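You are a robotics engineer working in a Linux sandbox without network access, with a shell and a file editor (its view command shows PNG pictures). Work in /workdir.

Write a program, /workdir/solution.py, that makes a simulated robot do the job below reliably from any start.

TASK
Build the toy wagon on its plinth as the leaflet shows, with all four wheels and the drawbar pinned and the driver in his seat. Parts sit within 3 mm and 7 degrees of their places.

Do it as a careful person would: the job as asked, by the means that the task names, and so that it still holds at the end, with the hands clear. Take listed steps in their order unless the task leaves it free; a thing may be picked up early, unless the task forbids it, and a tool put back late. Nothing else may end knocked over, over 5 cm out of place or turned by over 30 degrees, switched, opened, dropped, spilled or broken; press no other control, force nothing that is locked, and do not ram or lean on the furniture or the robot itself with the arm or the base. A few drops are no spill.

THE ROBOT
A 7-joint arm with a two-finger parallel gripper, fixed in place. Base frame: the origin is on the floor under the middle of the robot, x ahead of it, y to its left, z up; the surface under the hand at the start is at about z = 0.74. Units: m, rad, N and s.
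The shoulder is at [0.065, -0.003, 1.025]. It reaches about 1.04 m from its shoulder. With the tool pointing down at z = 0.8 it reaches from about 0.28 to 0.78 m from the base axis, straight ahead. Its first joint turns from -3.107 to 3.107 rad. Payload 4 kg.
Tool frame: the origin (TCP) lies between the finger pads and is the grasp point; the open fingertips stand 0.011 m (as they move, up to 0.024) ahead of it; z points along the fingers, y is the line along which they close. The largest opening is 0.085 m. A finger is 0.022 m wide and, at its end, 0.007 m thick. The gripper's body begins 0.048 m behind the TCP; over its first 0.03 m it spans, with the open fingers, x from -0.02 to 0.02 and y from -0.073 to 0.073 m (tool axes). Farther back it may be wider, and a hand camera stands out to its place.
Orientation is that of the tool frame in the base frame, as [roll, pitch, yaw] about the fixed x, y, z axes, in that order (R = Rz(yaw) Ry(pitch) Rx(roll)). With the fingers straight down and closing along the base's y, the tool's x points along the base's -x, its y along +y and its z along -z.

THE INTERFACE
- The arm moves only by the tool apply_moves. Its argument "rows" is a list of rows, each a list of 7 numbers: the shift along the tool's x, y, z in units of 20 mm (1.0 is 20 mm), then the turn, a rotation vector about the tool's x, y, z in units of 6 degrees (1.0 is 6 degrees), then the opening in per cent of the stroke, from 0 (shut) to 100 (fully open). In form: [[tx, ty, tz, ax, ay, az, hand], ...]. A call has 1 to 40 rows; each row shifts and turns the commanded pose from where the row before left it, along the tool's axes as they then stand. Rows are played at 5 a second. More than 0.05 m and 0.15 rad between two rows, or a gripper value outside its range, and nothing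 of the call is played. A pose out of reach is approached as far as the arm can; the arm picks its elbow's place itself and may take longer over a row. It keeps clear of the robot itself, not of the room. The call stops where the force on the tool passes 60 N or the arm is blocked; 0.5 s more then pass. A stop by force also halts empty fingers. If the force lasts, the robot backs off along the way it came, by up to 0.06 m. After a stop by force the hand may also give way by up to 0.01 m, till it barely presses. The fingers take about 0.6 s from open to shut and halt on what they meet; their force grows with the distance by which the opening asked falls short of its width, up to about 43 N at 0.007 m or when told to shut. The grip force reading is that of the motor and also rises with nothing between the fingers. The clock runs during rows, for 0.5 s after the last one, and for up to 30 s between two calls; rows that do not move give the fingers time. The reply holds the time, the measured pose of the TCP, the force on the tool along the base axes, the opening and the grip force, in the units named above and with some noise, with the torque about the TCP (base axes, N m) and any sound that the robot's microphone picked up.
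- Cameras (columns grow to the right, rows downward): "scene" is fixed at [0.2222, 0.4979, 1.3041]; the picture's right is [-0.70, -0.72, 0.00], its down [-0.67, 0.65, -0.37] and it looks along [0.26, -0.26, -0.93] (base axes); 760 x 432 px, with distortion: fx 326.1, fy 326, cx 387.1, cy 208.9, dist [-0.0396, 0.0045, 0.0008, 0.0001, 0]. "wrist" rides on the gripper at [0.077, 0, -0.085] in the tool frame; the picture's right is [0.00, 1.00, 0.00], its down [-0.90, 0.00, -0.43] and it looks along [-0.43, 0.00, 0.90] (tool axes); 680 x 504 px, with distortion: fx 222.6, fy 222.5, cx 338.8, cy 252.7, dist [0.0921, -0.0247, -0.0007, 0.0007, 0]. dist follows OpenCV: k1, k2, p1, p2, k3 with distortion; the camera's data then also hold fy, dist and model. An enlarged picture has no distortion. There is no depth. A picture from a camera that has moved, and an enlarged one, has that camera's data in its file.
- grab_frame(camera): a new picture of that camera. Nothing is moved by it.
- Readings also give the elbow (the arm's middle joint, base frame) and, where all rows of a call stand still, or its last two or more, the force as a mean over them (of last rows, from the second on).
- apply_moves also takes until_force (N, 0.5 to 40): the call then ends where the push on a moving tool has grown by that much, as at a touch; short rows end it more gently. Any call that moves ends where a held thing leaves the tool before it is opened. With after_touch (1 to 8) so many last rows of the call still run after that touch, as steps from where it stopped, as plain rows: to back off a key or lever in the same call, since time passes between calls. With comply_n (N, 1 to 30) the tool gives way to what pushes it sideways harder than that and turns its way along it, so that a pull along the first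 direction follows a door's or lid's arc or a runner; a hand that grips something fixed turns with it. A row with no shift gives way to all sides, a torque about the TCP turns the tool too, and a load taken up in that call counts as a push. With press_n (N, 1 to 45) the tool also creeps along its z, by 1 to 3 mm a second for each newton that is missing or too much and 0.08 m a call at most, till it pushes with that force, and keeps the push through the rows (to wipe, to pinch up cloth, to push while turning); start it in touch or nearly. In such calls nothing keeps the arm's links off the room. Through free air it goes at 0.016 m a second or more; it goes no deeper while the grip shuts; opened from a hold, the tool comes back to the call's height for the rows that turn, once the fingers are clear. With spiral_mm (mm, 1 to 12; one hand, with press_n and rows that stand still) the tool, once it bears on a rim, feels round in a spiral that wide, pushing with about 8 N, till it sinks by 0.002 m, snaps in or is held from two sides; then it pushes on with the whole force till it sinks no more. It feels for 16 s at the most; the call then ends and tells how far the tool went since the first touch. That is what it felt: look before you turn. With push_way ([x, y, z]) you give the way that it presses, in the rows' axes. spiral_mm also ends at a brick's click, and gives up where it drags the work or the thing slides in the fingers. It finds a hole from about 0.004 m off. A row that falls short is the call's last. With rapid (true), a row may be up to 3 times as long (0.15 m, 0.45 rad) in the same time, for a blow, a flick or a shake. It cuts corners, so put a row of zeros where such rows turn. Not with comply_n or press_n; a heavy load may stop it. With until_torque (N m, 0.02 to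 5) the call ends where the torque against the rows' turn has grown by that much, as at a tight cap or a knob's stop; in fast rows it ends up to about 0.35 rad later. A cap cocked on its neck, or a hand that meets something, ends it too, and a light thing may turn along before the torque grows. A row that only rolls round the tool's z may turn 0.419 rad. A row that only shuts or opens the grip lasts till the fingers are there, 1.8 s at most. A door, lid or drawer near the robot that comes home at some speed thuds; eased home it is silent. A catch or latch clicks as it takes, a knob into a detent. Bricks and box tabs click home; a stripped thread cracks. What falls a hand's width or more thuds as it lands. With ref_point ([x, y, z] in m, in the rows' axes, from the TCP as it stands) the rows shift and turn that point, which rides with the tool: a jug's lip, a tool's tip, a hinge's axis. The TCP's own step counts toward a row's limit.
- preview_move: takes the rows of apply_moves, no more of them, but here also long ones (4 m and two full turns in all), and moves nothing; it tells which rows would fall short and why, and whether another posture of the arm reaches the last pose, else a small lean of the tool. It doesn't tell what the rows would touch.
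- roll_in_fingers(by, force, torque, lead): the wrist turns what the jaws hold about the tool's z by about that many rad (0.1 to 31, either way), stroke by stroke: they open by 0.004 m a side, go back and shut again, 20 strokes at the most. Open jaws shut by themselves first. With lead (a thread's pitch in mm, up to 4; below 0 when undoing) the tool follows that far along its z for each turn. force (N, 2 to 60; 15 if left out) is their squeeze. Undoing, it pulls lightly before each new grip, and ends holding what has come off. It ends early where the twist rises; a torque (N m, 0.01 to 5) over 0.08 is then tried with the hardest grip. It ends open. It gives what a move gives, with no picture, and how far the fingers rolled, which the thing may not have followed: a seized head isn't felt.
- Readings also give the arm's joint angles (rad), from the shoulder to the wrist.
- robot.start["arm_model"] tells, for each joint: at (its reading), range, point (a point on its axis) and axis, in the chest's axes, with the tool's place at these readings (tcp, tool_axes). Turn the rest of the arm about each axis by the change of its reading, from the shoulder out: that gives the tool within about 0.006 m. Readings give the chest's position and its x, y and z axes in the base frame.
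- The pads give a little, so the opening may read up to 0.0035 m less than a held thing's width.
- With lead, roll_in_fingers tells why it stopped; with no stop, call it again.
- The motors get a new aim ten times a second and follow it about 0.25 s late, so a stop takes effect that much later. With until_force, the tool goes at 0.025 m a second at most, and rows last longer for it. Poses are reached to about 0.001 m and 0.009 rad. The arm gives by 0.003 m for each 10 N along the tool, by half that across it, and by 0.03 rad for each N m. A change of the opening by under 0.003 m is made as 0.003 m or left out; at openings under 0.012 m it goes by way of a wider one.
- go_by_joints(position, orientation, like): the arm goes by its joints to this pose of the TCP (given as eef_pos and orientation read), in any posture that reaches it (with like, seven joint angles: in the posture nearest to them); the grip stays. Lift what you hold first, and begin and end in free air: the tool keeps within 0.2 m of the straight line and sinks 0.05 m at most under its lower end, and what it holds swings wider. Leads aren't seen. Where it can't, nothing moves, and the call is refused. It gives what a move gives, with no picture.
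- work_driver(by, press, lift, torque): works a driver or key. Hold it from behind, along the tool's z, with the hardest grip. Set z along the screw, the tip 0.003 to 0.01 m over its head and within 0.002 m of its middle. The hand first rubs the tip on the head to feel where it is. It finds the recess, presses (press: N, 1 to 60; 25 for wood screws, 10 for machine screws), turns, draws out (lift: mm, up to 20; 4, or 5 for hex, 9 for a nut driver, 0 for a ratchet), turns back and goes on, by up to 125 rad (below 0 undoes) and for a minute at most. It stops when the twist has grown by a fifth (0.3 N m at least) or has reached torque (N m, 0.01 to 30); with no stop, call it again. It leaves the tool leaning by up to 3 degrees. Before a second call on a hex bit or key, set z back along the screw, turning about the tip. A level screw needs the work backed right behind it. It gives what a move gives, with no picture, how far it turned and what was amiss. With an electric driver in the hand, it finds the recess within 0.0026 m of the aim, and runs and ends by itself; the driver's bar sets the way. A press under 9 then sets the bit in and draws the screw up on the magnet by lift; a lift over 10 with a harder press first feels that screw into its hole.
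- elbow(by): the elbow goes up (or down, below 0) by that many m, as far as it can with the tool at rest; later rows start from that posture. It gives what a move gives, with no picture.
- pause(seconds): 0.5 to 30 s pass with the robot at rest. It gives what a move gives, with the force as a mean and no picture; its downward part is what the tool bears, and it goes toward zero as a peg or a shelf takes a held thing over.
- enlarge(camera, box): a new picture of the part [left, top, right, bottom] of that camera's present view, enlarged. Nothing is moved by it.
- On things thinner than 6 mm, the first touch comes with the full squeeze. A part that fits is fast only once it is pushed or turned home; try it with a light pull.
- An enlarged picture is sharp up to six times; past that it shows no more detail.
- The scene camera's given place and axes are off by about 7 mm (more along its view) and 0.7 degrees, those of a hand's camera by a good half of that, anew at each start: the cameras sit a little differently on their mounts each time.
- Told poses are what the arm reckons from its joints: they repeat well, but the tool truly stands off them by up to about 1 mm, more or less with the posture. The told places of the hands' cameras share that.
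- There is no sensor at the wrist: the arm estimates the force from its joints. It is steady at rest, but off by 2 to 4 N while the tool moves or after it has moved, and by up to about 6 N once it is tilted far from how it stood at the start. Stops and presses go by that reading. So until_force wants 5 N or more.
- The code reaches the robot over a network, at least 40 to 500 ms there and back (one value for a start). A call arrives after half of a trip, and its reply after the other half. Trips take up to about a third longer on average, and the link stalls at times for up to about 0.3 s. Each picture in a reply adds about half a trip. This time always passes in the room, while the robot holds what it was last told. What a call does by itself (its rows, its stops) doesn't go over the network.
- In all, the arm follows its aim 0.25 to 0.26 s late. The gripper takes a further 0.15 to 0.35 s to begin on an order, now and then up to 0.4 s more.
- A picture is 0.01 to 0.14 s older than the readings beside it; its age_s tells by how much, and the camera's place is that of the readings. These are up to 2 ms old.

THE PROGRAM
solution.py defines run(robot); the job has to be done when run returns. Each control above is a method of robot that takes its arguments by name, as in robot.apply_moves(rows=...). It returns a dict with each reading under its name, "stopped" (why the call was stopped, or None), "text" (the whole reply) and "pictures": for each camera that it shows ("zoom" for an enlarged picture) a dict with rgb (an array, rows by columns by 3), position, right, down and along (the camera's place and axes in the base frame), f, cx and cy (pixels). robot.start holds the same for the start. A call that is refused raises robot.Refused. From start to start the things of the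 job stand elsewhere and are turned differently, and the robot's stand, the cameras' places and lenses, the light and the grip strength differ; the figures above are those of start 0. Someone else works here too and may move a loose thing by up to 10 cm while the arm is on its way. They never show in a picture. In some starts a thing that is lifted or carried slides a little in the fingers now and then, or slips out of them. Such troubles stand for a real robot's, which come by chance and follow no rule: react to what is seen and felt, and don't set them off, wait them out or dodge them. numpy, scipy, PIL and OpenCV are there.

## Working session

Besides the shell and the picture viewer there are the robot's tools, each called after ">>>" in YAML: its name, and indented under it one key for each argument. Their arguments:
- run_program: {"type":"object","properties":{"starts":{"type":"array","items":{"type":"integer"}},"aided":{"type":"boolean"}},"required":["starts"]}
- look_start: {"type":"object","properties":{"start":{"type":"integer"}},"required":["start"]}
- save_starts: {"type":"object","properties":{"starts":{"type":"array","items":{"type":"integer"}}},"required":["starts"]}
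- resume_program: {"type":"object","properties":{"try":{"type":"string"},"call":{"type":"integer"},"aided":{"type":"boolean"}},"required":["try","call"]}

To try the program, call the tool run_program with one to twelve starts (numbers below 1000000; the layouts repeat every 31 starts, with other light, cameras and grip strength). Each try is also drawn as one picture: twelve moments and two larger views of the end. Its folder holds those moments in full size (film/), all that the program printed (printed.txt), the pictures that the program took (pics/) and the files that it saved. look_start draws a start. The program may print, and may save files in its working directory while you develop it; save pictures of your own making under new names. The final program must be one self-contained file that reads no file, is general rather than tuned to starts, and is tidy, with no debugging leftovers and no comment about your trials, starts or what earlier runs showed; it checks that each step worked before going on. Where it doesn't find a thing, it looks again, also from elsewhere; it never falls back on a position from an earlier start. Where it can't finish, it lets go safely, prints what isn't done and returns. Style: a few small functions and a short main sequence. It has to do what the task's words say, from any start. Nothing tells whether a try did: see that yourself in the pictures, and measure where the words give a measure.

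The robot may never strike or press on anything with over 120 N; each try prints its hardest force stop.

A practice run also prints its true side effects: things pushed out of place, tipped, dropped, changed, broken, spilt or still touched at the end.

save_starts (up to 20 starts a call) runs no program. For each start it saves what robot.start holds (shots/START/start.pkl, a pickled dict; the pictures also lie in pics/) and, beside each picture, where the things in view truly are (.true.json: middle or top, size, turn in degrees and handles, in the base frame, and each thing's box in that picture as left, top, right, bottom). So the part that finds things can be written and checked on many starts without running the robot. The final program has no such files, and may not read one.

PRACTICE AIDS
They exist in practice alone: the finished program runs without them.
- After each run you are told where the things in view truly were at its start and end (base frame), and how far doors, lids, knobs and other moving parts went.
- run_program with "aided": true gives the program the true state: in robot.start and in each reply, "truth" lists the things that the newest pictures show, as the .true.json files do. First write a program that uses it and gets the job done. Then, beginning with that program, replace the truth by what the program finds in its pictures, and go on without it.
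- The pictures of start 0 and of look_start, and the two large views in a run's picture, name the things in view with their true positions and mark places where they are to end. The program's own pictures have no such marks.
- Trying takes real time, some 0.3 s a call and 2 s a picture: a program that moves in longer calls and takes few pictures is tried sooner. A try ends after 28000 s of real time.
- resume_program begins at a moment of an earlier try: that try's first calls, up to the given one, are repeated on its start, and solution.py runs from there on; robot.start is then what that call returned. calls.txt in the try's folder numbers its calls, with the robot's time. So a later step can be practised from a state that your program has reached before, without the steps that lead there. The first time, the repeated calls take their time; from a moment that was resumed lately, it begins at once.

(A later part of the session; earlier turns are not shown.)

```bash
cd /workdir && ls && wc -l src/*.py && cat src/10_geometry.py src/20_shapes.py src/25_kit.py
```

```text
build.sh
data
lib.py
pics
runs
shots
solution.py
src
start0
tmp
  101 src/10_geometry.py
  174 src/20_shapes.py
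  184 src/25_kit.py
  220 src/30_vision.py
  142 src/40_arm.py
   50 src/45_wagon.py
  222 src/50_bench.py
  200 src/60_plan.py
  433 src/70_work.py
    6 src/dev_late.py
   67 src/dev_log.py
   15 src/dev_push.py
   19 src/dev_survey.py
   29 src/dev_x.py
 1862 total
"""Builds the toy wagon on its plinth, in the order of the leaflet.

Every part is found by fitting its shape to pictures of the hand camera. A planner picks a grip that suits both
where the part lies and where it goes, by way of a holder or a free spot on the mat if it has to. Each part is
measured again in the fingers, put in under a force guard and looked at afterwards.

Lengths are in mm, angles in rad unless named otherwise, and poses are 4 x 4 matrices in the base frame.
"""
from functools import lru_cache
from itertools import product

import cv2
import numpy as np
from scipy.linalg import block_diag
from scipy.spatial import cKDTree
from scipy.spatial.transform import Rotation

X, Y, Z = np.eye(3)
DEG = np.pi / 180
DEBUG = True


class Setback(Exception):
    """A step did not work; it may when it is tried afresh."""


# ---------------------------------------------------------------- geometry

def frame(at=(0, 0, 0), turn=(0, 0, 0)):
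    pose = np.eye(4)
    pose[:3, :3] = cv2.Rodrigues(np.array(turn, float))[0]
    pose[:3, 3] = at
    return pose


def axes_frame(y, z, at=(0, 0, 0)):
    pose = frame(at)
    pose[:3, :3] = np.column_stack([np.cross(y, z), y, z])
    return pose


def inv(pose):
    return np.linalg.inv(pose)


def moved(pose, points):
    return np.asarray(points) @ pose[:3, :3].T + pose[:3, 3]


def shifted(poses, by):
    poses = poses.copy()
    poses[..., :3, 3] += by
    return poses


def norm(vectors):
    return np.linalg.norm(vectors, axis=-1)


def unit(vectors):
    return vectors / np.maximum(norm(vectors), 1e-9)[..., None]


def dot(a, b):
    return np.sum(a * b, axis=-1)


def turn_of(pose):
    return Rotation.from_matrix(pose[:3, :3]).as_rotvec()


def angle_between(one, other):
    return np.arccos(np.clip((np.sum(one[:3, :3] * other[:3, :3]) - 1) / 2, -1, 1))


def turn_between(a, b):
    """The shortest turn that takes direction a to direction b."""
    axis = np.cross(a, b)
    return unit(axis if norm(axis) > 1e-8 else np.cross(a, (0.1, 0.9, 0.3))) * np.arctan2(norm(axis), a @ b)


def heading(vector):
    return np.arctan2(vector[..., 1], vector[..., 0])


def line(start, end, step=45.0, turn=0.14, count=1):
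    """Poses in even steps from start (left out) to end."""
    shift, spin = end[:3, 3] - start[:3, 3], turn_of(inv(start) @ end)
    count = int(np.ceil(max(norm(shift) / step, norm(spin) / turn, count)))
    return [shifted(start @ frame(turn=spin * k / count), shift * k / count) for k in range(1, count + 1)]


def ring(count):
    angles = (np.arange(count) + 0.5) * 2 * np.pi / count
    return np.column_stack([np.cos(angles), np.sin(angles), np.zeros(count)])


def middles(length, step):
    """Where the pieces of a length, cut into steps, have their middles, from -1 to 1."""
    count = max(1, int(np.ceil(length / step)))
    return (np.arange(count) + 0.5) * 2 / count - 1
# ---------------------------------------------------------------- shapes

GREY, WOOD, BROWN, RED, BLUE, YELLOW = range(6)
OUTLINE, CREASE, RIM = range(3)
CORNERS = np.array(list(product((-1, 1), repeat=3)))


class Shape:
    """A rigid body: solids that hide and hinder, balls that fill it, hulls to draw it and edge samples to fit it."""

    def __init__(self, step=1.5):
        self.step = step
        self.solids, self.hulls = [], []
        self.balls, self.corners = np.zeros((0, 4)), np.zeros((0, 3))
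        self.edges = np.zeros((0, 14))  # point, tangent, the normals of both faces, colour, sort of edge

    def add_edges(self, points, tangents, one, other, colour, sort):
        columns = np.broadcast_arrays(points, tangents, one, other)
        self.edges = np.vstack([self.edges, np.hstack([*columns, np.tile([colour, sort], (len(points), 1))])])

    def add_solid(self, pose, half, is_round, corners, colour):
        self.solids.append((pose, half, is_round))
        self.hulls.append((corners, colour))
        self.corners = np.vstack([self.corners, corners])
        radius = half.min()
        room = (half - radius) * ((0.7, 0.7, 1) if is_round else 1)
        grid = [np.linspace(-r, r, min(int(np.ceil(1.3 * r / radius)) + 1, 16)) for r in room]
        inner = [[*moved(pose, centre), radius] for centre in product(*grid)]
        outer = [[*corner, 0] for corner in corners[::2 if is_round else 1]]
        self.balls = np.vstack([self.balls, inner, outer])

    def box(self, xs, ys, zs, colour=GREY, at=np.eye(4)):
        low, high = np.sort([xs, ys, zs]).T
        half, pose = (high - low) / 2, at @ frame((high + low) / 2)
        self.add_solid(pose, half, False, moved(pose, CORNERS * half), colour)
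        for k, i, j in product(range(3), (-1, 1), (-1, 1)):
            along, one, other = np.roll(pose[:3, :3].T, -k, axis=0) * [[1], [i], [j]]
            a, b, c = np.roll(half, -k)
            points = pose[:3, 3] + one * b + other * c + np.outer(middles(2 * a, self.step) * a, along)
            self.add_edges(points, along, one, other, colour, CREASE)
        return self

    def turned(self, profile, colour=GREY, at=np.eye(4)):
        """A body of revolution about z; the profile lists (height, radius) from the bottom up."""
        profile = np.array([(profile[0][0], 0), *profile, (profile[-1][0], 0)], float)
        slopes, turn = unit(np.diff(profile, axis=0)), at[:3, :3].T
        for (height, radius), before, after in zip(profile[1:], slopes, slopes[1:]):
            if before[1] * after[0] > before[0] * after[1]:
                out = ring(max(12, int(2 * np.pi * radius / self.step)))
                faces = [(out * rise - Z * flare) @ turn for rise, flare in (before, after)]
                self.add_edges(moved(at, out * radius + Z * height), np.cross(Z, out) @ turn, *faces, colour, OUTLINE)
        for (z0, r0), (z1, r1), (rise, flare) in zip(profile, profile[1:], slopes):
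            if z1 > z0:
                corners = moved(at, np.vstack([ring(16) * r0 + Z * z0, ring(16) * r1 + Z * z1]))
                half = np.array([min(r0, r1), min(r0, r1), (z1 - z0) / 2])
                self.add_solid(at @ frame(Z * (z0 + z1) / 2), half, True, corners, colour)
                faces, out = ring(60), unit(ring(60) + np.roll(ring(60), 1, axis=0))
                faces = (faces * rise - Z * flare) @ turn
                for share in (middles(z1 - z0, self.step) + 1) / 2:
                    points = moved(at, out * (r0 + (r1 - r0) * share) + Z * (z0 + (z1 - z0) * share))
                    self.add_edges(points, (Z * rise + out * flare) @ turn, faces, np.roll(faces, 1, axis=0),
                                   colour, OUTLINE)
        return self

    def hole(self, centre, radius, colour=GREY, facing=Z):
        out = moved(frame(turn=turn_between(Z, facing)), ring(20))
        self.add_edges(centre + out * radius, np.cross(facing, out), facing, -out, colour, RIM)
        return self

    def joined(self):
        """Drops the edges at which one box goes on as another."""
        past = 0.2 * (self.edges[:, 6:9] - self.edges[:, 9:12])
        gaps = [Thing(self, frame()).distance(self.edges[:, :3] + step) for step in (past, -past)]
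        self.edges = self.edges[(np.minimum(*gaps) > 0) | (self.edges[:, 13] != CREASE)]
        return self

    @property
    def middle(self):
        return (self.corners.min(axis=0) + self.corners.max(axis=0)) / 2


class Thing:
    """A shape at a pose."""

    def __init__(self, shape, pose):
        self.shape, self.pose = shape, pose

    @property
    def middle(self):
        return moved(self.pose, self.shape.middle)

    @property
    def corners(self):
        return moved(self.pose, self.shape.corners)

    def distance(self, points):
        """How far the points are from the surface, below 0 inside."""
        nearest = np.full(len(points), np.inf)
        for pose, half, is_round in self.shape.solids:
            over = np.abs(moved(inv(self.pose @ pose), points))
            over = np.column_stack([norm(over[:, :2]), over[:, 2]]) - half[1:] if is_round else over - half
            nearest = np.minimum(nearest, norm(np.maximum(over, 0)) + np.minimum(over.max(axis=1), 0))
        return nearest

    def hides(self, points, eye, grown):
        """Which of the points the thing, grown by a margin, hides from the eye."""
        hidden = np.zeros(len(points), bool)
        for pose, half, is_round in self.shape.solids:
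            back, half = inv(self.pose @ pose), half + grown
            start = moved(back, points)
            way = moved(back, eye) - start + 1e-9
            enter, leave = np.sort([(-half - start) / way, (half - start) / way], axis=0)
            if is_round:
                a, b = dot(way[:, :2], way[:, :2]), dot(way[:, :2], start[:, :2])
                root = np.sqrt(np.maximum(b * b - a * (dot(start[:, :2], start[:, :2]) - half[0] ** 2), 0))
                enter[:, :2], leave[:, :2] = ((-b - root) / a)[:, None], ((-b + root) / a)[:, None]
            hidden |= np.maximum(enter.max(axis=1), 0) < np.minimum(leave.min(axis=1), 1)
        return hidden


def clearance(balls, poses, things, enough=12.0):
    """For each pose of a body of balls, its gap to the nearest of the things, up to enough."""
    poses = np.asarray(poses).reshape(-1, 4, 4)
    points = (balls[:, :3] @ poses[:, :3, :3].transpose(0, 2, 1) + poses[:, None, :3, 3]).reshape(-1, 3)
    radii = np.tile(balls[:, 3], len(poses))
    gaps, feet, low_enough = np.full(len(poses), float(enough)), points[:, 2] - radii, np.arange(len(points))
    for thing in sorted(things, key=lambda thing: -thing.corners[:, 2].max()):
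        low, high = thing.corners.min(axis=0) - enough, thing.corners.max(axis=0) + enough
        near = low_enough = low_enough[feet[low_enough] < high[2]]
        for k in (1, 0):
            near = near[np.abs(points[near, k] - (low[k] + high[k]) / 2) - radii[near] < (high[k] - low[k]) / 2]
        if len(near):
            np.minimum.at(gaps, near // len(balls), thing.distance(points[near]) - radii[near])
    return gaps


def lowest(balls, poses):
    """For each pose of a body of balls, the height of its lowest point."""
    return (poses[..., 2, :3] @ balls[:, :3].T - balls[:, 3]).min(axis=-1) + poses[..., 2, 3]


# ---------------------------------------------------------------- the hand

STROKE = 85.0
PAD_HALF_WIDTH = 11.0
PLAY = 9.0  # by how much the fingers stand wider than a part as they come and go


def fingertip(opening):
    """How far the fingertips stand ahead of the tool's origin; they swing on links."""
    return np.sqrt(57.15 ** 2 - (opening / 2 - 5.7) ** 2) - 32.9


@lru_cache(None)
def finger_shape(opening):
    shape, tip, pad = Shape(step=100), fingertip(opening), opening / 2
    for side in (frame(), frame(turn=Z * np.pi)):
        shape.box((-PAD_HALF_WIDTH, PAD_HALF_WIDTH), (pad, pad + 7), (tip - 38, tip), at=side)
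        shape.box((-8, 8), (pad + 3, pad + 14), (tip - 40, tip - 7), at=side)
        shape.box((-15, 15), (pad + 2, pad + 32), (tip - 58, tip - 37), at=side)
        for width, start, end in ((20, (13, -84), (pad + 8, tip - 38)), (15, (57, -82), (pad + 27, tip - 48))):
            start, end = np.r_[0, start], np.r_[0, end]
            link = side @ frame(start, turn_between(Z, unit(end - start)))
            shape.box((-width, width), (-7, 10), (-6, norm(end - start)), at=link)
    return shape.box((-21, 21), (-42, 42), (-90, -48))


@lru_cache(None)
def hand_balls(opening):
    """The fingers with the gripper's body, the wrist and the cameras on both sides."""
    body = Shape(step=100).turned([(-150, 44), (-76, 44)]).turned([(-360, 52), (-150, 52)])
    body.box((-95, -40), (-50, 50), (-205, -140))
    body.box((-25, 25), (-25, 25), (-30, 4), at=frame((77, 0, -85), Y * -25.5 * DEG))
    return np.vstack([finger_shape(opening).balls, body.balls + (0, 0, 0, 5)])
# ---------------------------------------------------------------- the kit

# The wagon's frame has its origin in the middle of the deck's top, x toward the tail and z up.
BENCH_HEIGHT = 740.0
BOARD, BENCH, AXLE = -63.0, -75.0, -28.0
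BOARD_X, BOARD_Y = (-230, 115), (-440, 440)
AXLE_ENDS = list(product((62, -62), (1, -1)))
HITCH_HOLE = (-88, 0)
SEAT_HOLES = [(-52, 18), (-52, -18)]
STAKE_HOLES = list(product((82, -8), (28, -28)))
DECK_HOLES = np.array([HITCH_HOLE, *SEAT_HOLES, *STAKE_HOLES], float)


def chassis_shape():
    shape = Shape(step=2.5).box((-100, 100), (-40, 40), (-16, 0), WOOD).box((-100, -74), (-20, 20), (-35, -16), WOOD)
    for (x, y), radius in zip(DECK_HOLES, (2.8, 4.3, 4.3, 5.3, 5.3, 5.3, 5.3)):
        shape.hole((x, y, 0), radius, WOOD)
    for x in (-62, 62):
        shape.box((x - 12, x + 12), (-48, 48), (-40, -16), WOOD)
    for x, side in AXLE_ENDS:
        shape.turned([(47, 6), (86.5, 6), (88, 4.5)], WOOD, frame((x, 0, AXLE), X * -side * np.pi / 2))
        out = ring(20)
        rim = out * 2.65 + np.outer(np.sqrt(36 - (2.65 * out[:, 0]) ** 2), Z) + (x, side * 77.5, AXLE)
        shape.add_edges(rim, unit(np.roll(rim, 1, axis=0) - np.roll(rim, -1, axis=0)), Z, -out, WOOD, RIM)
    return shape


def block_shape(half_x, half_y, height, holes=(), radius=0):
    shape = Shape(step=2.5).box((-half_x, half_x), (-half_y, half_y), (-height, 0))
    for x, y in holes:
        shape.hole((x, y, 0), radius)
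    return shape


class Kind:
    """A sort of part: its shape, the turns that leave it the same, the ways it can lie and the ways to grip it."""

    def __init__(self, name, count, colour, shape, ups, odd_ups=(), flips=(), is_round=False):
        self.name, self.count, self.colour, self.shape, self.is_round = name, count, colour, shape, is_round
        self.flips = np.array([frame(), *(frame(turn=axis * np.pi) for axis in flips)])
        spins = [frame(turn=Z * angle * DEG) for angle in range(0, 360, 15 if is_round else 360)]
        self.same = np.array([flip @ spin for flip in self.flips for spin in spins])
        self.ups, self.steady = unit(np.array([*ups, *odd_ups], float)), len(ups)
        self.grips, self.widths, self.costs = np.zeros((0, 4, 4)), np.zeros(0), np.zeros(0)

    def grip(self, points, width, closing, toward, reach, leans, cost=0.0):
        """Adds grips about the points. The tool leans off toward by the leans (degrees, either way) about the
        closing line, and the foremost corner of the pads gets by reach beyond the point."""
        for point, lean, flip in product(points, sorted({*leans, *(-np.array(leans))}), (1, -1)):
            sin, cos = abs(np.sin(lean * DEG)), np.cos(lean * DEG)
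            tool = axes_frame(closing * flip, moved(frame(turn=closing * lean * DEG), toward), point)
            inset = min(PAD_HALF_WIDTH, reach / 2 / max(sin, 1e-6))
            aside = (PAD_HALF_WIDTH - inset) * np.sign(tool[:3, 0] @ toward)
            tool = tool @ frame((-aside, 0, (reach - inset * sin) / cos - fingertip(width)))
            self.grips = np.append(self.grips, [tool], axis=0)
            self.widths, self.costs = np.append(self.widths, width), np.append(self.costs, cost)
        return self

    def lying(self, up, yaw, at):
        """Its pose when it rests with that direction up and its middle over a point of a level surface."""
        pose = frame(turn=Z * yaw) @ frame(turn=turn_between(up, Z))
        middle = moved(pose, self.shape.middle)
        return shifted(pose, at - np.r_[middle[:2], moved(pose, self.shape.corners)[:, 2].min()])

    def aligned(self, target, pose):
        """Of the poses that are as good as the target, the one that is turned least from pose."""
        options = target @ self.flips
        if self.is_round:
            options = [frame(target[:3, 3], turn_between(pose[:3, 2], option[:3, 2])) @ shifted(pose, -pose[:3, 3])
                       for option in options]
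        return min(options, key=lambda option: angle_between(option, pose))


def pin_kind():
    shape = Shape(1.0).turned([(0, 1.3), (3, 2.5), (26, 2.5), (26, 4), (33, 4), (33, 6.5), (34, 7), (43.5, 7),
                               (45, 6.2), (46, 4.2)], BROWN)
    kind = Kind("linchpin", 5, BROWN, shape, [X], [Z, -Z, (1, 0, 0.145), (1, 0, -0.4), (1, 0, -1)], is_round=True)
    kind.grip([(-6.5, 0, 38.5)], 14, Y, -Z, 4.0, (0,), 0.5)
    kind.grip([(0, 0, 38.5)], 14, Y, -X, 5.5, (0, 15, 30, 38, 45, 52, 60))
    kind.grip([(0, 0, 32), (0, 0, 45)], 14, Y, -X, 5.5, (0,), 1)
    kind.grip([(0, 0, 38.5)], 14, Y, -Z, 5.5, (0, 16, 24))
    kind.grip([(0, 0, 13)], 5, Y, -X, 5.0, (0, 20, 45), 4)
    return kind.grip([(0, 0, 12)], 5, Y, Z, 8.0, (0, 20), 4)


def wheel_kind():
    shape = Shape(2.0).turned([(-12, 10), (-11, 11), (-6, 11), (-6, 27.5), (-4.5, 29), (4.5, 29), (6, 27.5), (6, 11),
                               (11, 11), (12, 10)], RED)
    kind = Kind("wheel", 4, RED, shape, [Z], [X, (0.33, 0, 0.94)], [X], is_round=True)
    kind.grip([(0, 0, 0)], 58, Y, -X, 12.0, (0, 8, 16))
    return kind.grip([(0, 0, 0)], 58, Y, -Z, 9.0, (0, 20, 35, 45, 55), 1)


def stake_kind():
    shape = Shape().turned([(0, 3.5), (1.5, 5), (12, 5), (12, 7.5), (18, 7.5), (19.5, 6.3), (24, 7.5), (44, 7.5),
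                            (48.5, 6.3), (50, 7.5), (56, 7.5), (56, 5), (66.5, 5), (68, 3.5)], WOOD)
    kind = Kind("stake", 4, WOOD, shape, [X], is_round=True)
    kind.grip([(0, 0, 46)], 15, Y, -Z, 12.0, (0, 10, 20, 30))
    return kind.grip([(0, 0, 36)], 15, Y, -X, 6.0, (0, 20, 35, 45, 55), 1)


def driver_kind():
    shape = Shape().turned([(0, 8.5), (1.5, 10), (27, 10), (30, 8), (32, 5.5)], YELLOW)
    shape.turned([(32, 5.5), (33.5, 7.6), (36, 9), (40, 9), (44, 7.5)], WOOD)
    shape.turned([(44, 12), (46, 12), (46, 8), (52, 7.1), (53, 6)], GREY)
    kind = Kind("driver", 1, YELLOW, shape, [Z, (1, 0, 0.047)], is_round=True)
    kind.grip([(0, 0, 45)], 24, Y, -Z, 9.0, (0, 10, 20, 30), 1)
    return kind.grip([(0, 0, 20)], 20, Y, -X, 7.0, (0, 20, 35, 45))


def rail_kind():
    shape = Shape(2.5).box((-61, 61), (-10, 10), (-5.1, 5.1), BLUE)
    for x, side in product((-45, 45), (1, -1)):
        shape.hole((x, 0, 5.1 * side), 5.5, BLUE, Z * side)
    kind = Kind("side rail", 2, BLUE, shape, [Z], [Y], [X, Y, Z])
    for x, cost in ((0, 0), (22, 1.5), (48, 5)):
        kind.grip([(x, 0, 0)], 20, Y, -Z, 4.0, (0, 10, 20, 30, 40), cost)
    return kind


def drawbar_kind():
    shape = Shape(2.0).box((-80, 10.6), (-8, 8), (-5, 5), BLUE).box((10.6, 14), (-6.9, 6.9), (-3.6, 3.6), BLUE)
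    shape.box((-92, -80), (-21.5, 21.5), (-5, 5), BLUE).box((-90, -82), (-24, 24), (-3.3, 3.3), BLUE).joined()
    shape.hole(Z * 5, 3.3, BLUE).hole(Z * -5, 3.3, BLUE, -Z)
    kind = Kind("drawbar", 1, BLUE, shape, [Z], flips=[X])
    kind.grip([(-50, 0, 0)], 16, Y, -Z, 3.5, (0, 10, 20, 30, 40))
    kind.grip([(-86, 0, 0)], 48, Y, -Z, 3.5, (0, 15, 30), 4)
    return kind.grip([(-5, 0, 0)], 16, Y, -Z, 3.5, (0, 15, 30, 40), 4)


def seat_kind():
    shape = Shape().box((-15, 15), (-28, 28), (0, 18), BLUE).box((11.5, 15), (-28, 28), (18, 32), BLUE)
    shape.joined().hole(Z * 18, 10.9, BLUE)
    for y in (-18, 18):
        shape.turned([(-10, 2.8), (-8.8, 4), (0, 4)], WOOD, frame(Y * y))
    kind = Kind("seat", 1, BLUE, shape, [-X], [Z, (-0.63, 0, 0.77), (0.63, 0, 0.77), X, (0.47, 0, -0.88), Y, -Y])
    kind.grip([(0, 0, 9)], 56, Y, -Z, 6.5, (0, 10, 20, 30, 40))
    kind.grip([(0, y, 9) for y in (-16, 0, 16)], 30, X, -Z, 4.0, (0, 15, 30), 2)
    for toward in (X, -X, Z):
        kind.grip([(0, 0, 9)], 56, Y, toward, 7.0, (0, 20, 40), 2)
    return kind


CHASSIS = chassis_shape()
PIN, WHEEL, STAKE, DRIVER = pin_kind(), wheel_kind(), stake_kind(), driver_kind()
RAIL, DRAWBAR, SEAT = rail_kind(), drawbar_kind(), seat_kind()
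KINDS = (WHEEL, STAKE, RAIL, DRAWBAR, SEAT, DRIVER, PIN)


class Part(Thing):
    def __init__(self, kind, pose):
        super().__init__(kind.shape, pose)
        self.kind, self.score, self.is_close = kind, 1.0, False

    @property
    def centre(self):
        """About where its centre of mass is."""
        poses, halves, _ = zip(*self.shape.solids)
        return moved(self.pose, np.average(np.array(poses)[:, :3, 3], axis=0, weights=np.prod(halves, axis=1)))


class Slot:
    """Where a part sits in a host. out is the shift that just frees it; it may be let go by drop short of its seat.
    Into a tight slot, a part has to be twisted."""

    def __init__(self, kind, host, local, out, drop=0.0, is_tight=False):
        self.kind, self.host, self.local, self.drop, self.is_tight = kind, host, local, drop, is_tight
        self.way, self.depth = unit(out), norm(out)

    @property
    def pose(self):
        return self.host.pose @ self.local

    def offset(self, part):
        """How far a part is out along the slot, how far aside of it, and by how much it is turned."""
        shift = part.pose[:3, 3] - self.pose[:3, 3]
        turn = angle_between(self.kind.aligned(self.pose, part.pose), part.pose)
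        return shift @ self.way, norm(np.cross(shift, self.way)), turn

    def holds(self, part):
        if part.kind is not self.kind or norm(part.pose[:3, 3] - self.pose[:3, 3]) > self.depth + 4:
            return False
        out, aside, turn = self.offset(part)
        return -5 < out < self.depth and aside < 4 and turn < 15 * DEG
```

```bash
cd /workdir && cat src/40_arm.py src/60_plan.py
```

```text
# ---------------------------------------------------------------- the arm

def camera_pose(picture):
    along = unit(np.array(picture["along"], float))
    return axes_frame(unit(np.cross(along, picture["right"])), along, 1000 * np.array(picture["position"]))


def upright(spin, at=(0, 0, 0)):
    """The tool pointing down, with the camera's side toward that heading."""
    return frame(at, Z * spin) @ frame(turn=X * np.pi)


class Arm:
    """Moves and pictures. Every move starts from the last reading, so errors do not add up."""

    def __init__(self, robot):
        self.robot, self.asked, self.origin = robot, STROKE, np.eye(4)
        self.note(robot.start)
        self.lens = robot.start["pictures"]["wrist"]
        self.mount, self.mount_error = inv(self.tool) @ camera_pose(self.lens), np.eye(4)
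        self.white = np.ones(3)
        model = robot.start["arm_model"]
        shoulder, elbow, wrist, tcp = 1000 * np.array([*model["point"][1::2], model["tcp"]])
        self.links = norm(elbow - shoulder), norm(wrist - elbow), norm(tcp - wrist)
        self.shoulder = 1000 * np.array(robot.start["chest position"]) + shoulder @ np.array(robot.start["chest axes"])

    def rebase(self, pose):
        """From here on, poses are counted from this one."""
        self.origin = self.origin @ pose
        self.tool, self.shoulder = inv(pose) @ self.tool, moved(inv(pose), self.shoulder)

    def note(self, reply):
        turn = Rotation.from_euler("xyz", reply["orientation"]).as_rotvec()
        self.tool = inv(self.origin) @ frame(1000 * np.array(reply["eef_pos"]), turn)
        self.opening, self.joints = 1000 * reply["opening"], np.array(reply["joint angles"])
        self.force = np.array(reply["wrist_force"]) @ self.origin[:3, :3]
        return not reply["stopped"]

    def follow(self, poses, **options):
        """Goes through the poses, a row each. Tells whether nothing stopped it."""
        poses = [self.within_reach(pose) for pose in poses]
        while poses:
            poses = [pose for leg in zip([self.tool, *poses], poses) for pose in line(*leg, 49, 0.149)]
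            piece, poses = poses[:40], poses[40:]
            steps = [inv(a) @ b for a, b in zip([self.tool, *piece], piece)]
            rows = [np.r_[step[:3, 3] / 20, turn_of(step) / (6 * DEG), 100 * self.asked / STROKE] for step in steps]
            is_free = self.note(self.robot.apply_moves(rows=np.round(rows, 5).tolist(), **options))
            if not is_free or norm((piece[-1] - self.tool)[:3, 3]) > 30:
                return False
        return True

    def move(self, pose, step=45.0, **options):
        return self.follow(line(self.tool, pose, step), **options)

    def set_fingers(self, opening):
        self.asked = min(opening, STROKE)
        self.follow([self.tool])

    def posture(self, tools):
        """Joint angles that reach the poses with the elbow straight up, and how far the wrist is from the shoulder."""
        upper, fore, hand = self.links
        y, z = tools[..., :3, 1], tools[..., :3, 2]
        wrist = tools[..., :3, 3] - hand * z - self.shoulder
        span, ahead, side = norm(wrist), unit(wrist), unit(np.cross(Z, wrist))
        rise, drop = (np.arccos(np.clip((a * a + span ** 2 - b * b) / (2 * a * span), -1, 1))
                      for a, b in ((upper, fore), (fore, upper)))
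        forearm = ahead * np.cos(drop)[..., None] - np.cross(ahead, side) * np.sin(drop)[..., None]
        hinge = unit(np.cross(forearm, z))
        hinge = hinge * np.where(dot(hinge, side) < 0, -1, 1)[..., None]
        about = [np.arctan2(dot(np.cross(a, b), axis), dot(a, b))
                 for a, b, axis in ((side, hinge, -forearm), (forearm, z, hinge), (-hinge, y, -z))]
        lower = [heading(wrist), np.arccos(ahead[..., 2]) - rise, 0 * span, rise + drop]
        return np.stack(lower + about, axis=-1), span

    def within_reach(self, pose):
        """The pose, leaned outward by as much as the arm is too short for it."""
        at, z, hand = pose[:3, 3], pose[:3, 2], self.links[2]
        wrist = at - hand * z - self.shoulder
        lack, axis = max(norm(wrist) + 5 - sum(self.links[:2]), 0), np.cross(z, unit(wrist))
        return frame(at, axis * lack / hand / max(axis @ axis, 0.3)) @ shifted(pose, -at)

    def strain(self, tools):
        """How awkward the poses are for the arm; endless where they are out of reach or lean too far."""
        joints, span = self.posture(tools)
        twist, bend, roll = (np.abs(joints[..., k]) / DEG for k in (4, 5, 6))
        spare = sum(self.links[:2]) - span
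        lean = np.arccos(np.clip(-tools[..., 2, 2], -1, 1)) / DEG
        excesses = ((45 - spare) / 18, (10 - spare) / 4, (330 - span) / 35, (twist - 55) / 20, (25 - bend) / 18,
                    (roll - 135) / 22)
        cost = sum(np.maximum(excess, 0) ** 2 for excess in excesses) + (lean / 30) ** 2
        return np.where((spare > -30) & (span > 258) & (bend < 113) & (lean < 61), cost, np.inf)

    def roll(self, tools, near=None):
        """How far the poses are rolled from where the last joint is at its middle, counted the short way to near."""
        joints = self.posture(tools)[0]
        x, z = tools[..., :3, 0], tools[..., :3, 2]
        roll = heading(x - z * x[..., 2:] / (z[..., 2:] - 1.000001)) - joints[..., 0]
        near = joints[..., 6] if near is None else near
        return near + (roll - near + np.pi) % (2 * np.pi) - np.pi

    def swing(self, start, end):
        """Poses from start to end, rolling the way round that the last joint allows."""
        ends = [np.r_[pose[:3, 3], turn_between(-Z, pose[:3, 2]), self.roll(pose, near) + self.posture(pose)[0][0]]
                for pose, near in ((start, self.joints[6]), (end, None))]
        change = ends[1] - ends[0]
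        count = int(max(norm(change[:3]) / 40, (norm(change[3:6]) + abs(change[6])) / 0.14)) + 1
        return [frame(v[:3], v[3:6]) @ upright(v[6]) for v in np.linspace(*ends, count + 1)[1:]]

    def is_at(self, pose):
        return norm((pose - self.tool)[:3, 3]) < 8 and angle_between(self.within_reach(pose), self.tool) < 2 * DEG

    def unwind(self, pose):
        """Goes to a pose in free air by the joints, into a plain posture."""
        pose = self.within_reach(pose)
        joints, pose = self.posture(pose)[0], self.origin @ pose
        joints[0] += heading(self.origin[:3, 0])
        orientation = Rotation.from_matrix(pose[:3, :3]).as_euler("xyz")
        try:
            self.note(self.robot.go_by_joints(position=(pose[:3, 3] / 1000).tolist(), orientation=orientation.tolist(),
                                              like=np.clip(joints, -2.9, 2.9).tolist()))
        except self.robot.Refused as refusal:
            raise Setback(f"the arm finds no way there ({refusal})") from refusal

    def look(self, points=None, margin=6):
        """A picture from the hand, enlarged as far as it still takes in the points."""
        size = np.array(self.lens["rgb"].shape[1::-1])
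        middle = half = size / 2
        if points is not None:
            local = moved(inv(self.tool @ self.mount @ self.mount_error), points)
            slopes = np.clip(local[:, :2] / np.maximum(local[:, 2:], 1), -1.5, 1.5)
            bulge = np.polyval([*self.lens.get("dist", (0, 0))[1::-1], 1], np.minimum(dot(slopes, slopes), 2))
            pixels = np.clip(self.lens["f"] * slopes * bulge[:, None] + (self.lens["cx"], self.lens["cy"]), 0, size)
            half = size / 2 * np.clip(((np.ptp(pixels, axis=0) + 2 * margin) / size).max(), 1 / 6, 1)
            middle = np.clip((pixels.min(axis=0) + pixels.max(axis=0)) / 2, half, size - half)
        box = [int(round(edge)) for edge in (*(middle - half), *(middle + half))]
        return self.view_of(self.robot.enlarge(camera="wrist", box=box)["pictures"]["zoom"])

    def view_of(self, picture):
        camera = inv(self.origin) @ camera_pose(picture)
        self.tool = camera @ inv(self.mount)
        fingers = Thing(finger_shape(round(self.opening)), self.tool)
        return View(picture, camera @ self.mount_error, fingers, self.white)
# ---------------------------------------------------------------- choosing grips

BACK = 50.0  # how far along its own axis the open hand stands off a part before and after a grip
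TRANSFER = 9.0  # what it costs to take a part up once more, against the costs of awkward poses and narrow gaps


class Station:
    """A pose where a part is taken or left, with the tool's pose and its cost for every grip and symmetric turn."""

    def __init__(self, arm, kind, pose, out, slot=None, part=None, cost=0.0):
        if kind.is_round:
            level = pose[2, :3] if abs(pose[2, 2]) < 0.97 else pose[0, :3]
            pose = pose @ frame(turn=Z * heading(level))
        self.kind, self.pose, self.out, self.slot, self.part, self.is_checked = kind, pose, out, slot, part, False
        self.tools = pose @ kind.same[:, None] @ kind.grips
        passed = self.tools, shifted(self.tools, out + 45 * Z), shifted(self.tools @ frame(Z * -BACK), 25 * Z)
        self.costs = cost + np.mean([arm.strain(tools) for tools in passed], axis=0)
        if slot and slot.is_tight:
            self.costs[:, 1::2] = self.costs[:, kind.grips[:, 2, 2] > -0.99] = np.inf

    def check(self, bench, mover):
        """Adds the cost of coming near things. Loose parts that are in the way at a slot can be cleared first."""
        things = bench.others(self.part or mover)
        loose = [thing for thing in things if self.slot and not self.part and bench.is_loose(thing)]
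        things, is_tight = [thing for thing in things if thing not in loose], self.slot and self.slot.is_tight
        for width, shift in product(np.unique(self.kind.widths), (0 * Z, self.out, self.out + 20 * Z)):
            chosen = (self.kind.widths == width) & np.isfinite(self.costs)
            balls, tools = hand_balls(width + PLAY * (not is_tight)), shifted(self.tools[chosen], shift)
            gaps = clearance(balls, tools, things, 5)
            gaps[clearance(balls, tools, bench.floors[1:], 1) < 0.4] = 0
            crowded = clearance(balls, tools, loose, 3) < 3
            self.costs[chosen] += np.where(gaps > 0.5, (5 - gaps) ** 2 / 5 + TRANSFER * crowded, np.inf)
        if is_tight:
            self.costs = np.mean([np.roll(self.costs, twist, axis=0) for twist in (-1, 0, 1)], axis=0)
        self.is_checked = True

    def grip_costs(self):
        return self.costs.min(axis=0) + (not self.is_checked)

    def tool(self, grip):
        return self.tools[self.costs[:, grip].argmin(), grip]


def way_out(bench, part):
    """The shortest slide after which a loose part can be lifted, or None if it is boxed in."""
    things = bench.others(part)
    least = min(2, clearance(part.shape.balls, part.pose, things)[0] - 0.5)
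    for slide in [0 * X] + [length * way for length in range(10, 110, 10) for way in ring(12)]:
        path = [slide * share + 2 * Z for share in (0.25, 0.5, 0.75)] + [slide + rise * Z for rise in range(2, 80, 6)]
        if clearance(part.shape.balls, [shifted(part.pose, step) for step in path], things, 3).min() >= least:
            return slide + 2 * Z
    return None


def free_spots(bench, mover, count=3):
    """Points of the board, off the wagon's sides and front, with most room around them."""
    points = np.array([(x, y, BOARD + 5) for x in range(-180, 70, 10) for y in range(-390, 400, 10) if abs(y) > 80])
    room = np.min([thing.distance(points) for thing in bench.others(mover)], axis=0)
    room = np.minimum(room, norm(np.maximum(np.abs(points[:, :2]) - (100, 135), 0)))
    room = np.minimum(room, np.minimum(points[:, 0] - BOARD_X[0], BOARD_X[1] - points[:, 0]) + 10)
    room -= np.abs(points[:, 1]) / 25
    for _ in range(count):
        best = points[room.argmax()]
        room[norm(points - best) < 150] = -np.inf
        yield best - 5 * Z


def source(arm, bench, part, cost=0.0):
    slot = bench.slot_of(part)
    out = slot.way * (slot.depth + 4 - slot.offset(part)[0]) if slot else way_out(bench, part)
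    return Station(arm, part.kind, part.pose, 2 * Z if out is None else out, slot, part, cost + 30 * (out is None))


def goal(arm, slot):
    return Station(arm, slot.kind, shifted(slot.pose, slot.way * slot.drop), slot.way * (slot.depth + 4), slot)


def spots(arm, bench, part, ups):
    """Stations on the free board, where the part stays clear of everything and of the edges."""
    for spot, up, yaw in product(free_spots(bench, part), ups, range(0, 360, 30)):
        laid = Part(part.kind, part.kind.lying(up, yaw * DEG, spot))
        if (yaw == 0 or up[0] or not part.kind.is_round) and bench.floors[1].distance(laid.corners * (1, 1, 0) + (BOARD - 30) * Z).max() < 0:
            gap = clearance(laid.shape.balls, laid.pose, bench.others(part), 20)[0]
            if gap > 6 and not any(blocks(laid, slot) for slot in bench.places if not bench.is_filled(slot)):
                yield Station(arm, part.kind, laid.pose, 2 * Z, cost=(20 - gap) / 4)


def blocks(part, slot):
    """Whether a loose part lies in the way of what goes into the slot."""
    if norm(part.middle - slot.pose[:3, 3]) > 220:
        return False
    path = [shifted(slot.pose, slot.way * out) for out in np.linspace(0, slot.depth + 12, 8)]
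    return clearance(slot.kind.shape.balls, path, [part], 4).min() < 4


def is_hemmed_in(arm, bench, part, slot):
    """Whether a loose part would be hard to grip beside what goes into the slot, and can still be got away."""
    seated = Part(slot.kind, slot.pose)
    if clearance(part.shape.balls, part.pose, [seated], 45)[0] >= 45:
        return False
    bench.parts.append(seated)
    station = source(arm, bench, part)
    station.check(bench, part)
    bench.parts.remove(seated)
    return station.costs.min() > 10 and bool(plan_aside(arm, bench, part) or plan_shove(arm, bench, part))


def next_transfer(bench, sources, stops, goals):
    """The first transfer of the cheapest way from a source to a goal: where from, by which grip and where to.
    Each stop pairs a station where the part can be left with that where it is taken up again."""
    mover = sources[0].part if len(sources) == 1 else None
    extra = sources[0].kind.costs + TRANSFER
    puts, takes = goals + [stop[0] for stop in stops], [stop[1] for stop in stops] + sources
    while True:
        put_costs, take_costs = (np.array([station.grip_costs() for station in group]) for group in (puts, takes))
        remaining = np.full(len(takes), np.inf)
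        for _ in range(5):
            onward = put_costs + np.r_[np.zeros(len(goals)), remaining[:len(stops)]][:, None]
            totals = take_costs + extra + onward.min(axis=0)
            remaining = totals.min(axis=1)
        take, route = len(stops) + remaining[len(stops):].argmin(), []
        if not np.isfinite(remaining[take]):
            return None
        while take >= 0 and len(route) < 5:
            grip = totals[take].argmin()
            put = onward[:, grip].argmin()
            route.append((takes[take], grip, puts[put]))
            take = put - len(goals)
        unchecked = {station for transfer in route for station in transfer[::2] if not station.is_checked}
        if not unchecked:
            if DEBUG: print('  route', round(remaining[len(stops):].min(), 1), [(a.pose[:3, 3].round().tolist(), int(g), b.pose[:3, 3].round().tolist()) for a, g, b in route])
            return route[0]
        for station in unchecked:
            station.check(bench, mover)


def plan_for(arm, bench, parts, slot):
    """The next transfer that brings one of the parts nearer to the slot, or None."""
    sources = [source(arm, bench, part, norm(part.middle - slot.pose[:3, 3]) / 100) for part in parts]
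    stops = [(station, station) for station in spots(arm, bench, parts[0], slot.kind.ups[:slot.kind.steady])]
    stops += [(goal(arm, holder), Station(arm, slot.kind, holder.pose, holder.way * holder.depth, holder))
              for holder in bench.holders if holder.kind is slot.kind and not bench.part_in(holder)]
    return next_transfer(bench, sources, stops, [goal(arm, slot)])


def plan_aside(arm, bench, part):
    """The transfer that takes a part out of the way, or None."""
    goals = list(spots(arm, bench, part, part.kind.ups[:part.kind.steady]))
    goals += [goal(arm, holder) for holder in bench.holders if holder.kind is part.kind and not bench.part_in(holder)]
    return next_transfer(bench, [source(arm, bench, part)], [], goals) if goals else None


def plan_release(arm, bench, part, hand):
    """The tool's pose that has a held part, however it hangs, as low on a free spot as it gets."""
    options = []
    for spot, spin, lean in product(free_spots(bench, None), range(0, 360, 30), range(-45, 46, 15)):
        tool = upright(spin * DEG) @ frame(turn=Y * lean * DEG)
        laid = Thing(part.shape, tool @ inv(arm.tool) @ part.pose)
        foot = min(laid.corners[:, 2].min(), lowest(hand, tool) - 1)
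        tool = shifted(tool, spot - np.r_[laid.middle[:2], foot])
        cost = arm.strain(shifted(tool, 60 * Z)) + (laid.middle[2] - foot) / 2 - clearance(hand, tool, bench.others())
        options.append((cost[0], tool))
    return min(options, key=lambda option: option[0])[1]


def shoves(arm, bench, part, floor):
    """The level shifts that bring a loose part toward more room or nearer to the robot, the best first."""
    things = bench.others(part) + [bench.floors[1]] * (floor is bench.floors[2])
    lengths, options = np.arange(0, 95, 5), []
    for angle in np.radians(range(0, 360, 15)):
        shifts = np.outer(lengths, (np.cos(angle), np.sin(angle), 0))
        gaps = clearance(part.shape.balls, [shifted(part.pose, shift) for shift in shifts], things, 30)
        spots_under = (part.centre + shifts) * (1, 1, 0) + floor.middle[2] * Z
        margins = -floor.distance(spots_under)
        merits = gaps + margins - np.maximum(norm((spots_under - arm.shoulder)[:, :2]) - 620, 0) / 3 - lengths / 10
        merits[~np.minimum.accumulate((gaps > min(gaps[0] - 1, 3)) & (margins > min(margins[0] - 1, 25)))] = -np.inf
        if merits.max() > merits[0] + 1:
            options.append((merits.max(), shifts[merits.argmax()]))
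    return [shift for _, shift in sorted(options, key=lambda option: -option[0])]


def plan_shove(arm, bench, part):
    """Where the shut fingers start to push a loose part that can't be gripped, and how far it goes; or None."""
    floor = min(bench.floors, key=lambda floor: abs(floor.pose[2, 3] - part.corners[:, 2].min()))
    balls, things = hand_balls(0), bench.others(part) + bench.floors[1:]
    leans = [0 * Z] + [way * angle * DEG for angle in (20, 35, 50) for way in ring(12)]
    turns = np.array([frame(turn=lean) @ upright(spin * DEG) @ frame(Z * -fingertip(0))
                      for lean, spin in product(leans, range(0, 360, 45))])
    tools = shifted(turns, part.centre * (1, 1, 0) + np.outer(floor.pose[2, 3] + 2.5 - lowest(balls, turns), Z))
    for shift in shoves(arm, bench, part, floor):
        way = unit(shift)
        costs = arm.strain(shifted(tools, 60 * Z - 30 * way)) + 4 * np.abs(way @ tools[:, :3, :2]).min(axis=1)
        for tool in tools[np.argsort(costs)[:np.sum(costs < 12)]]:
            backs = np.array([shifted(tool, -way * back) for back in range(100, 0, -2)])
            start = backs[np.argmax(clearance(balls, backs, [part], 4) < 4) - 1]
            path = [shifted(start, (shift + 5 * way) * share) for share in np.linspace(0, 1, 8)]
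            rises = [shifted(pose, rise * Z) for pose in (start, path[-1]) for rise in (15, 30, 50)]
            if clearance(balls, path + rises, things, 2).min() > 1 and clearance(balls, rises[:3], [part], 3).min() > 2:
                return start, shift
    return None
```

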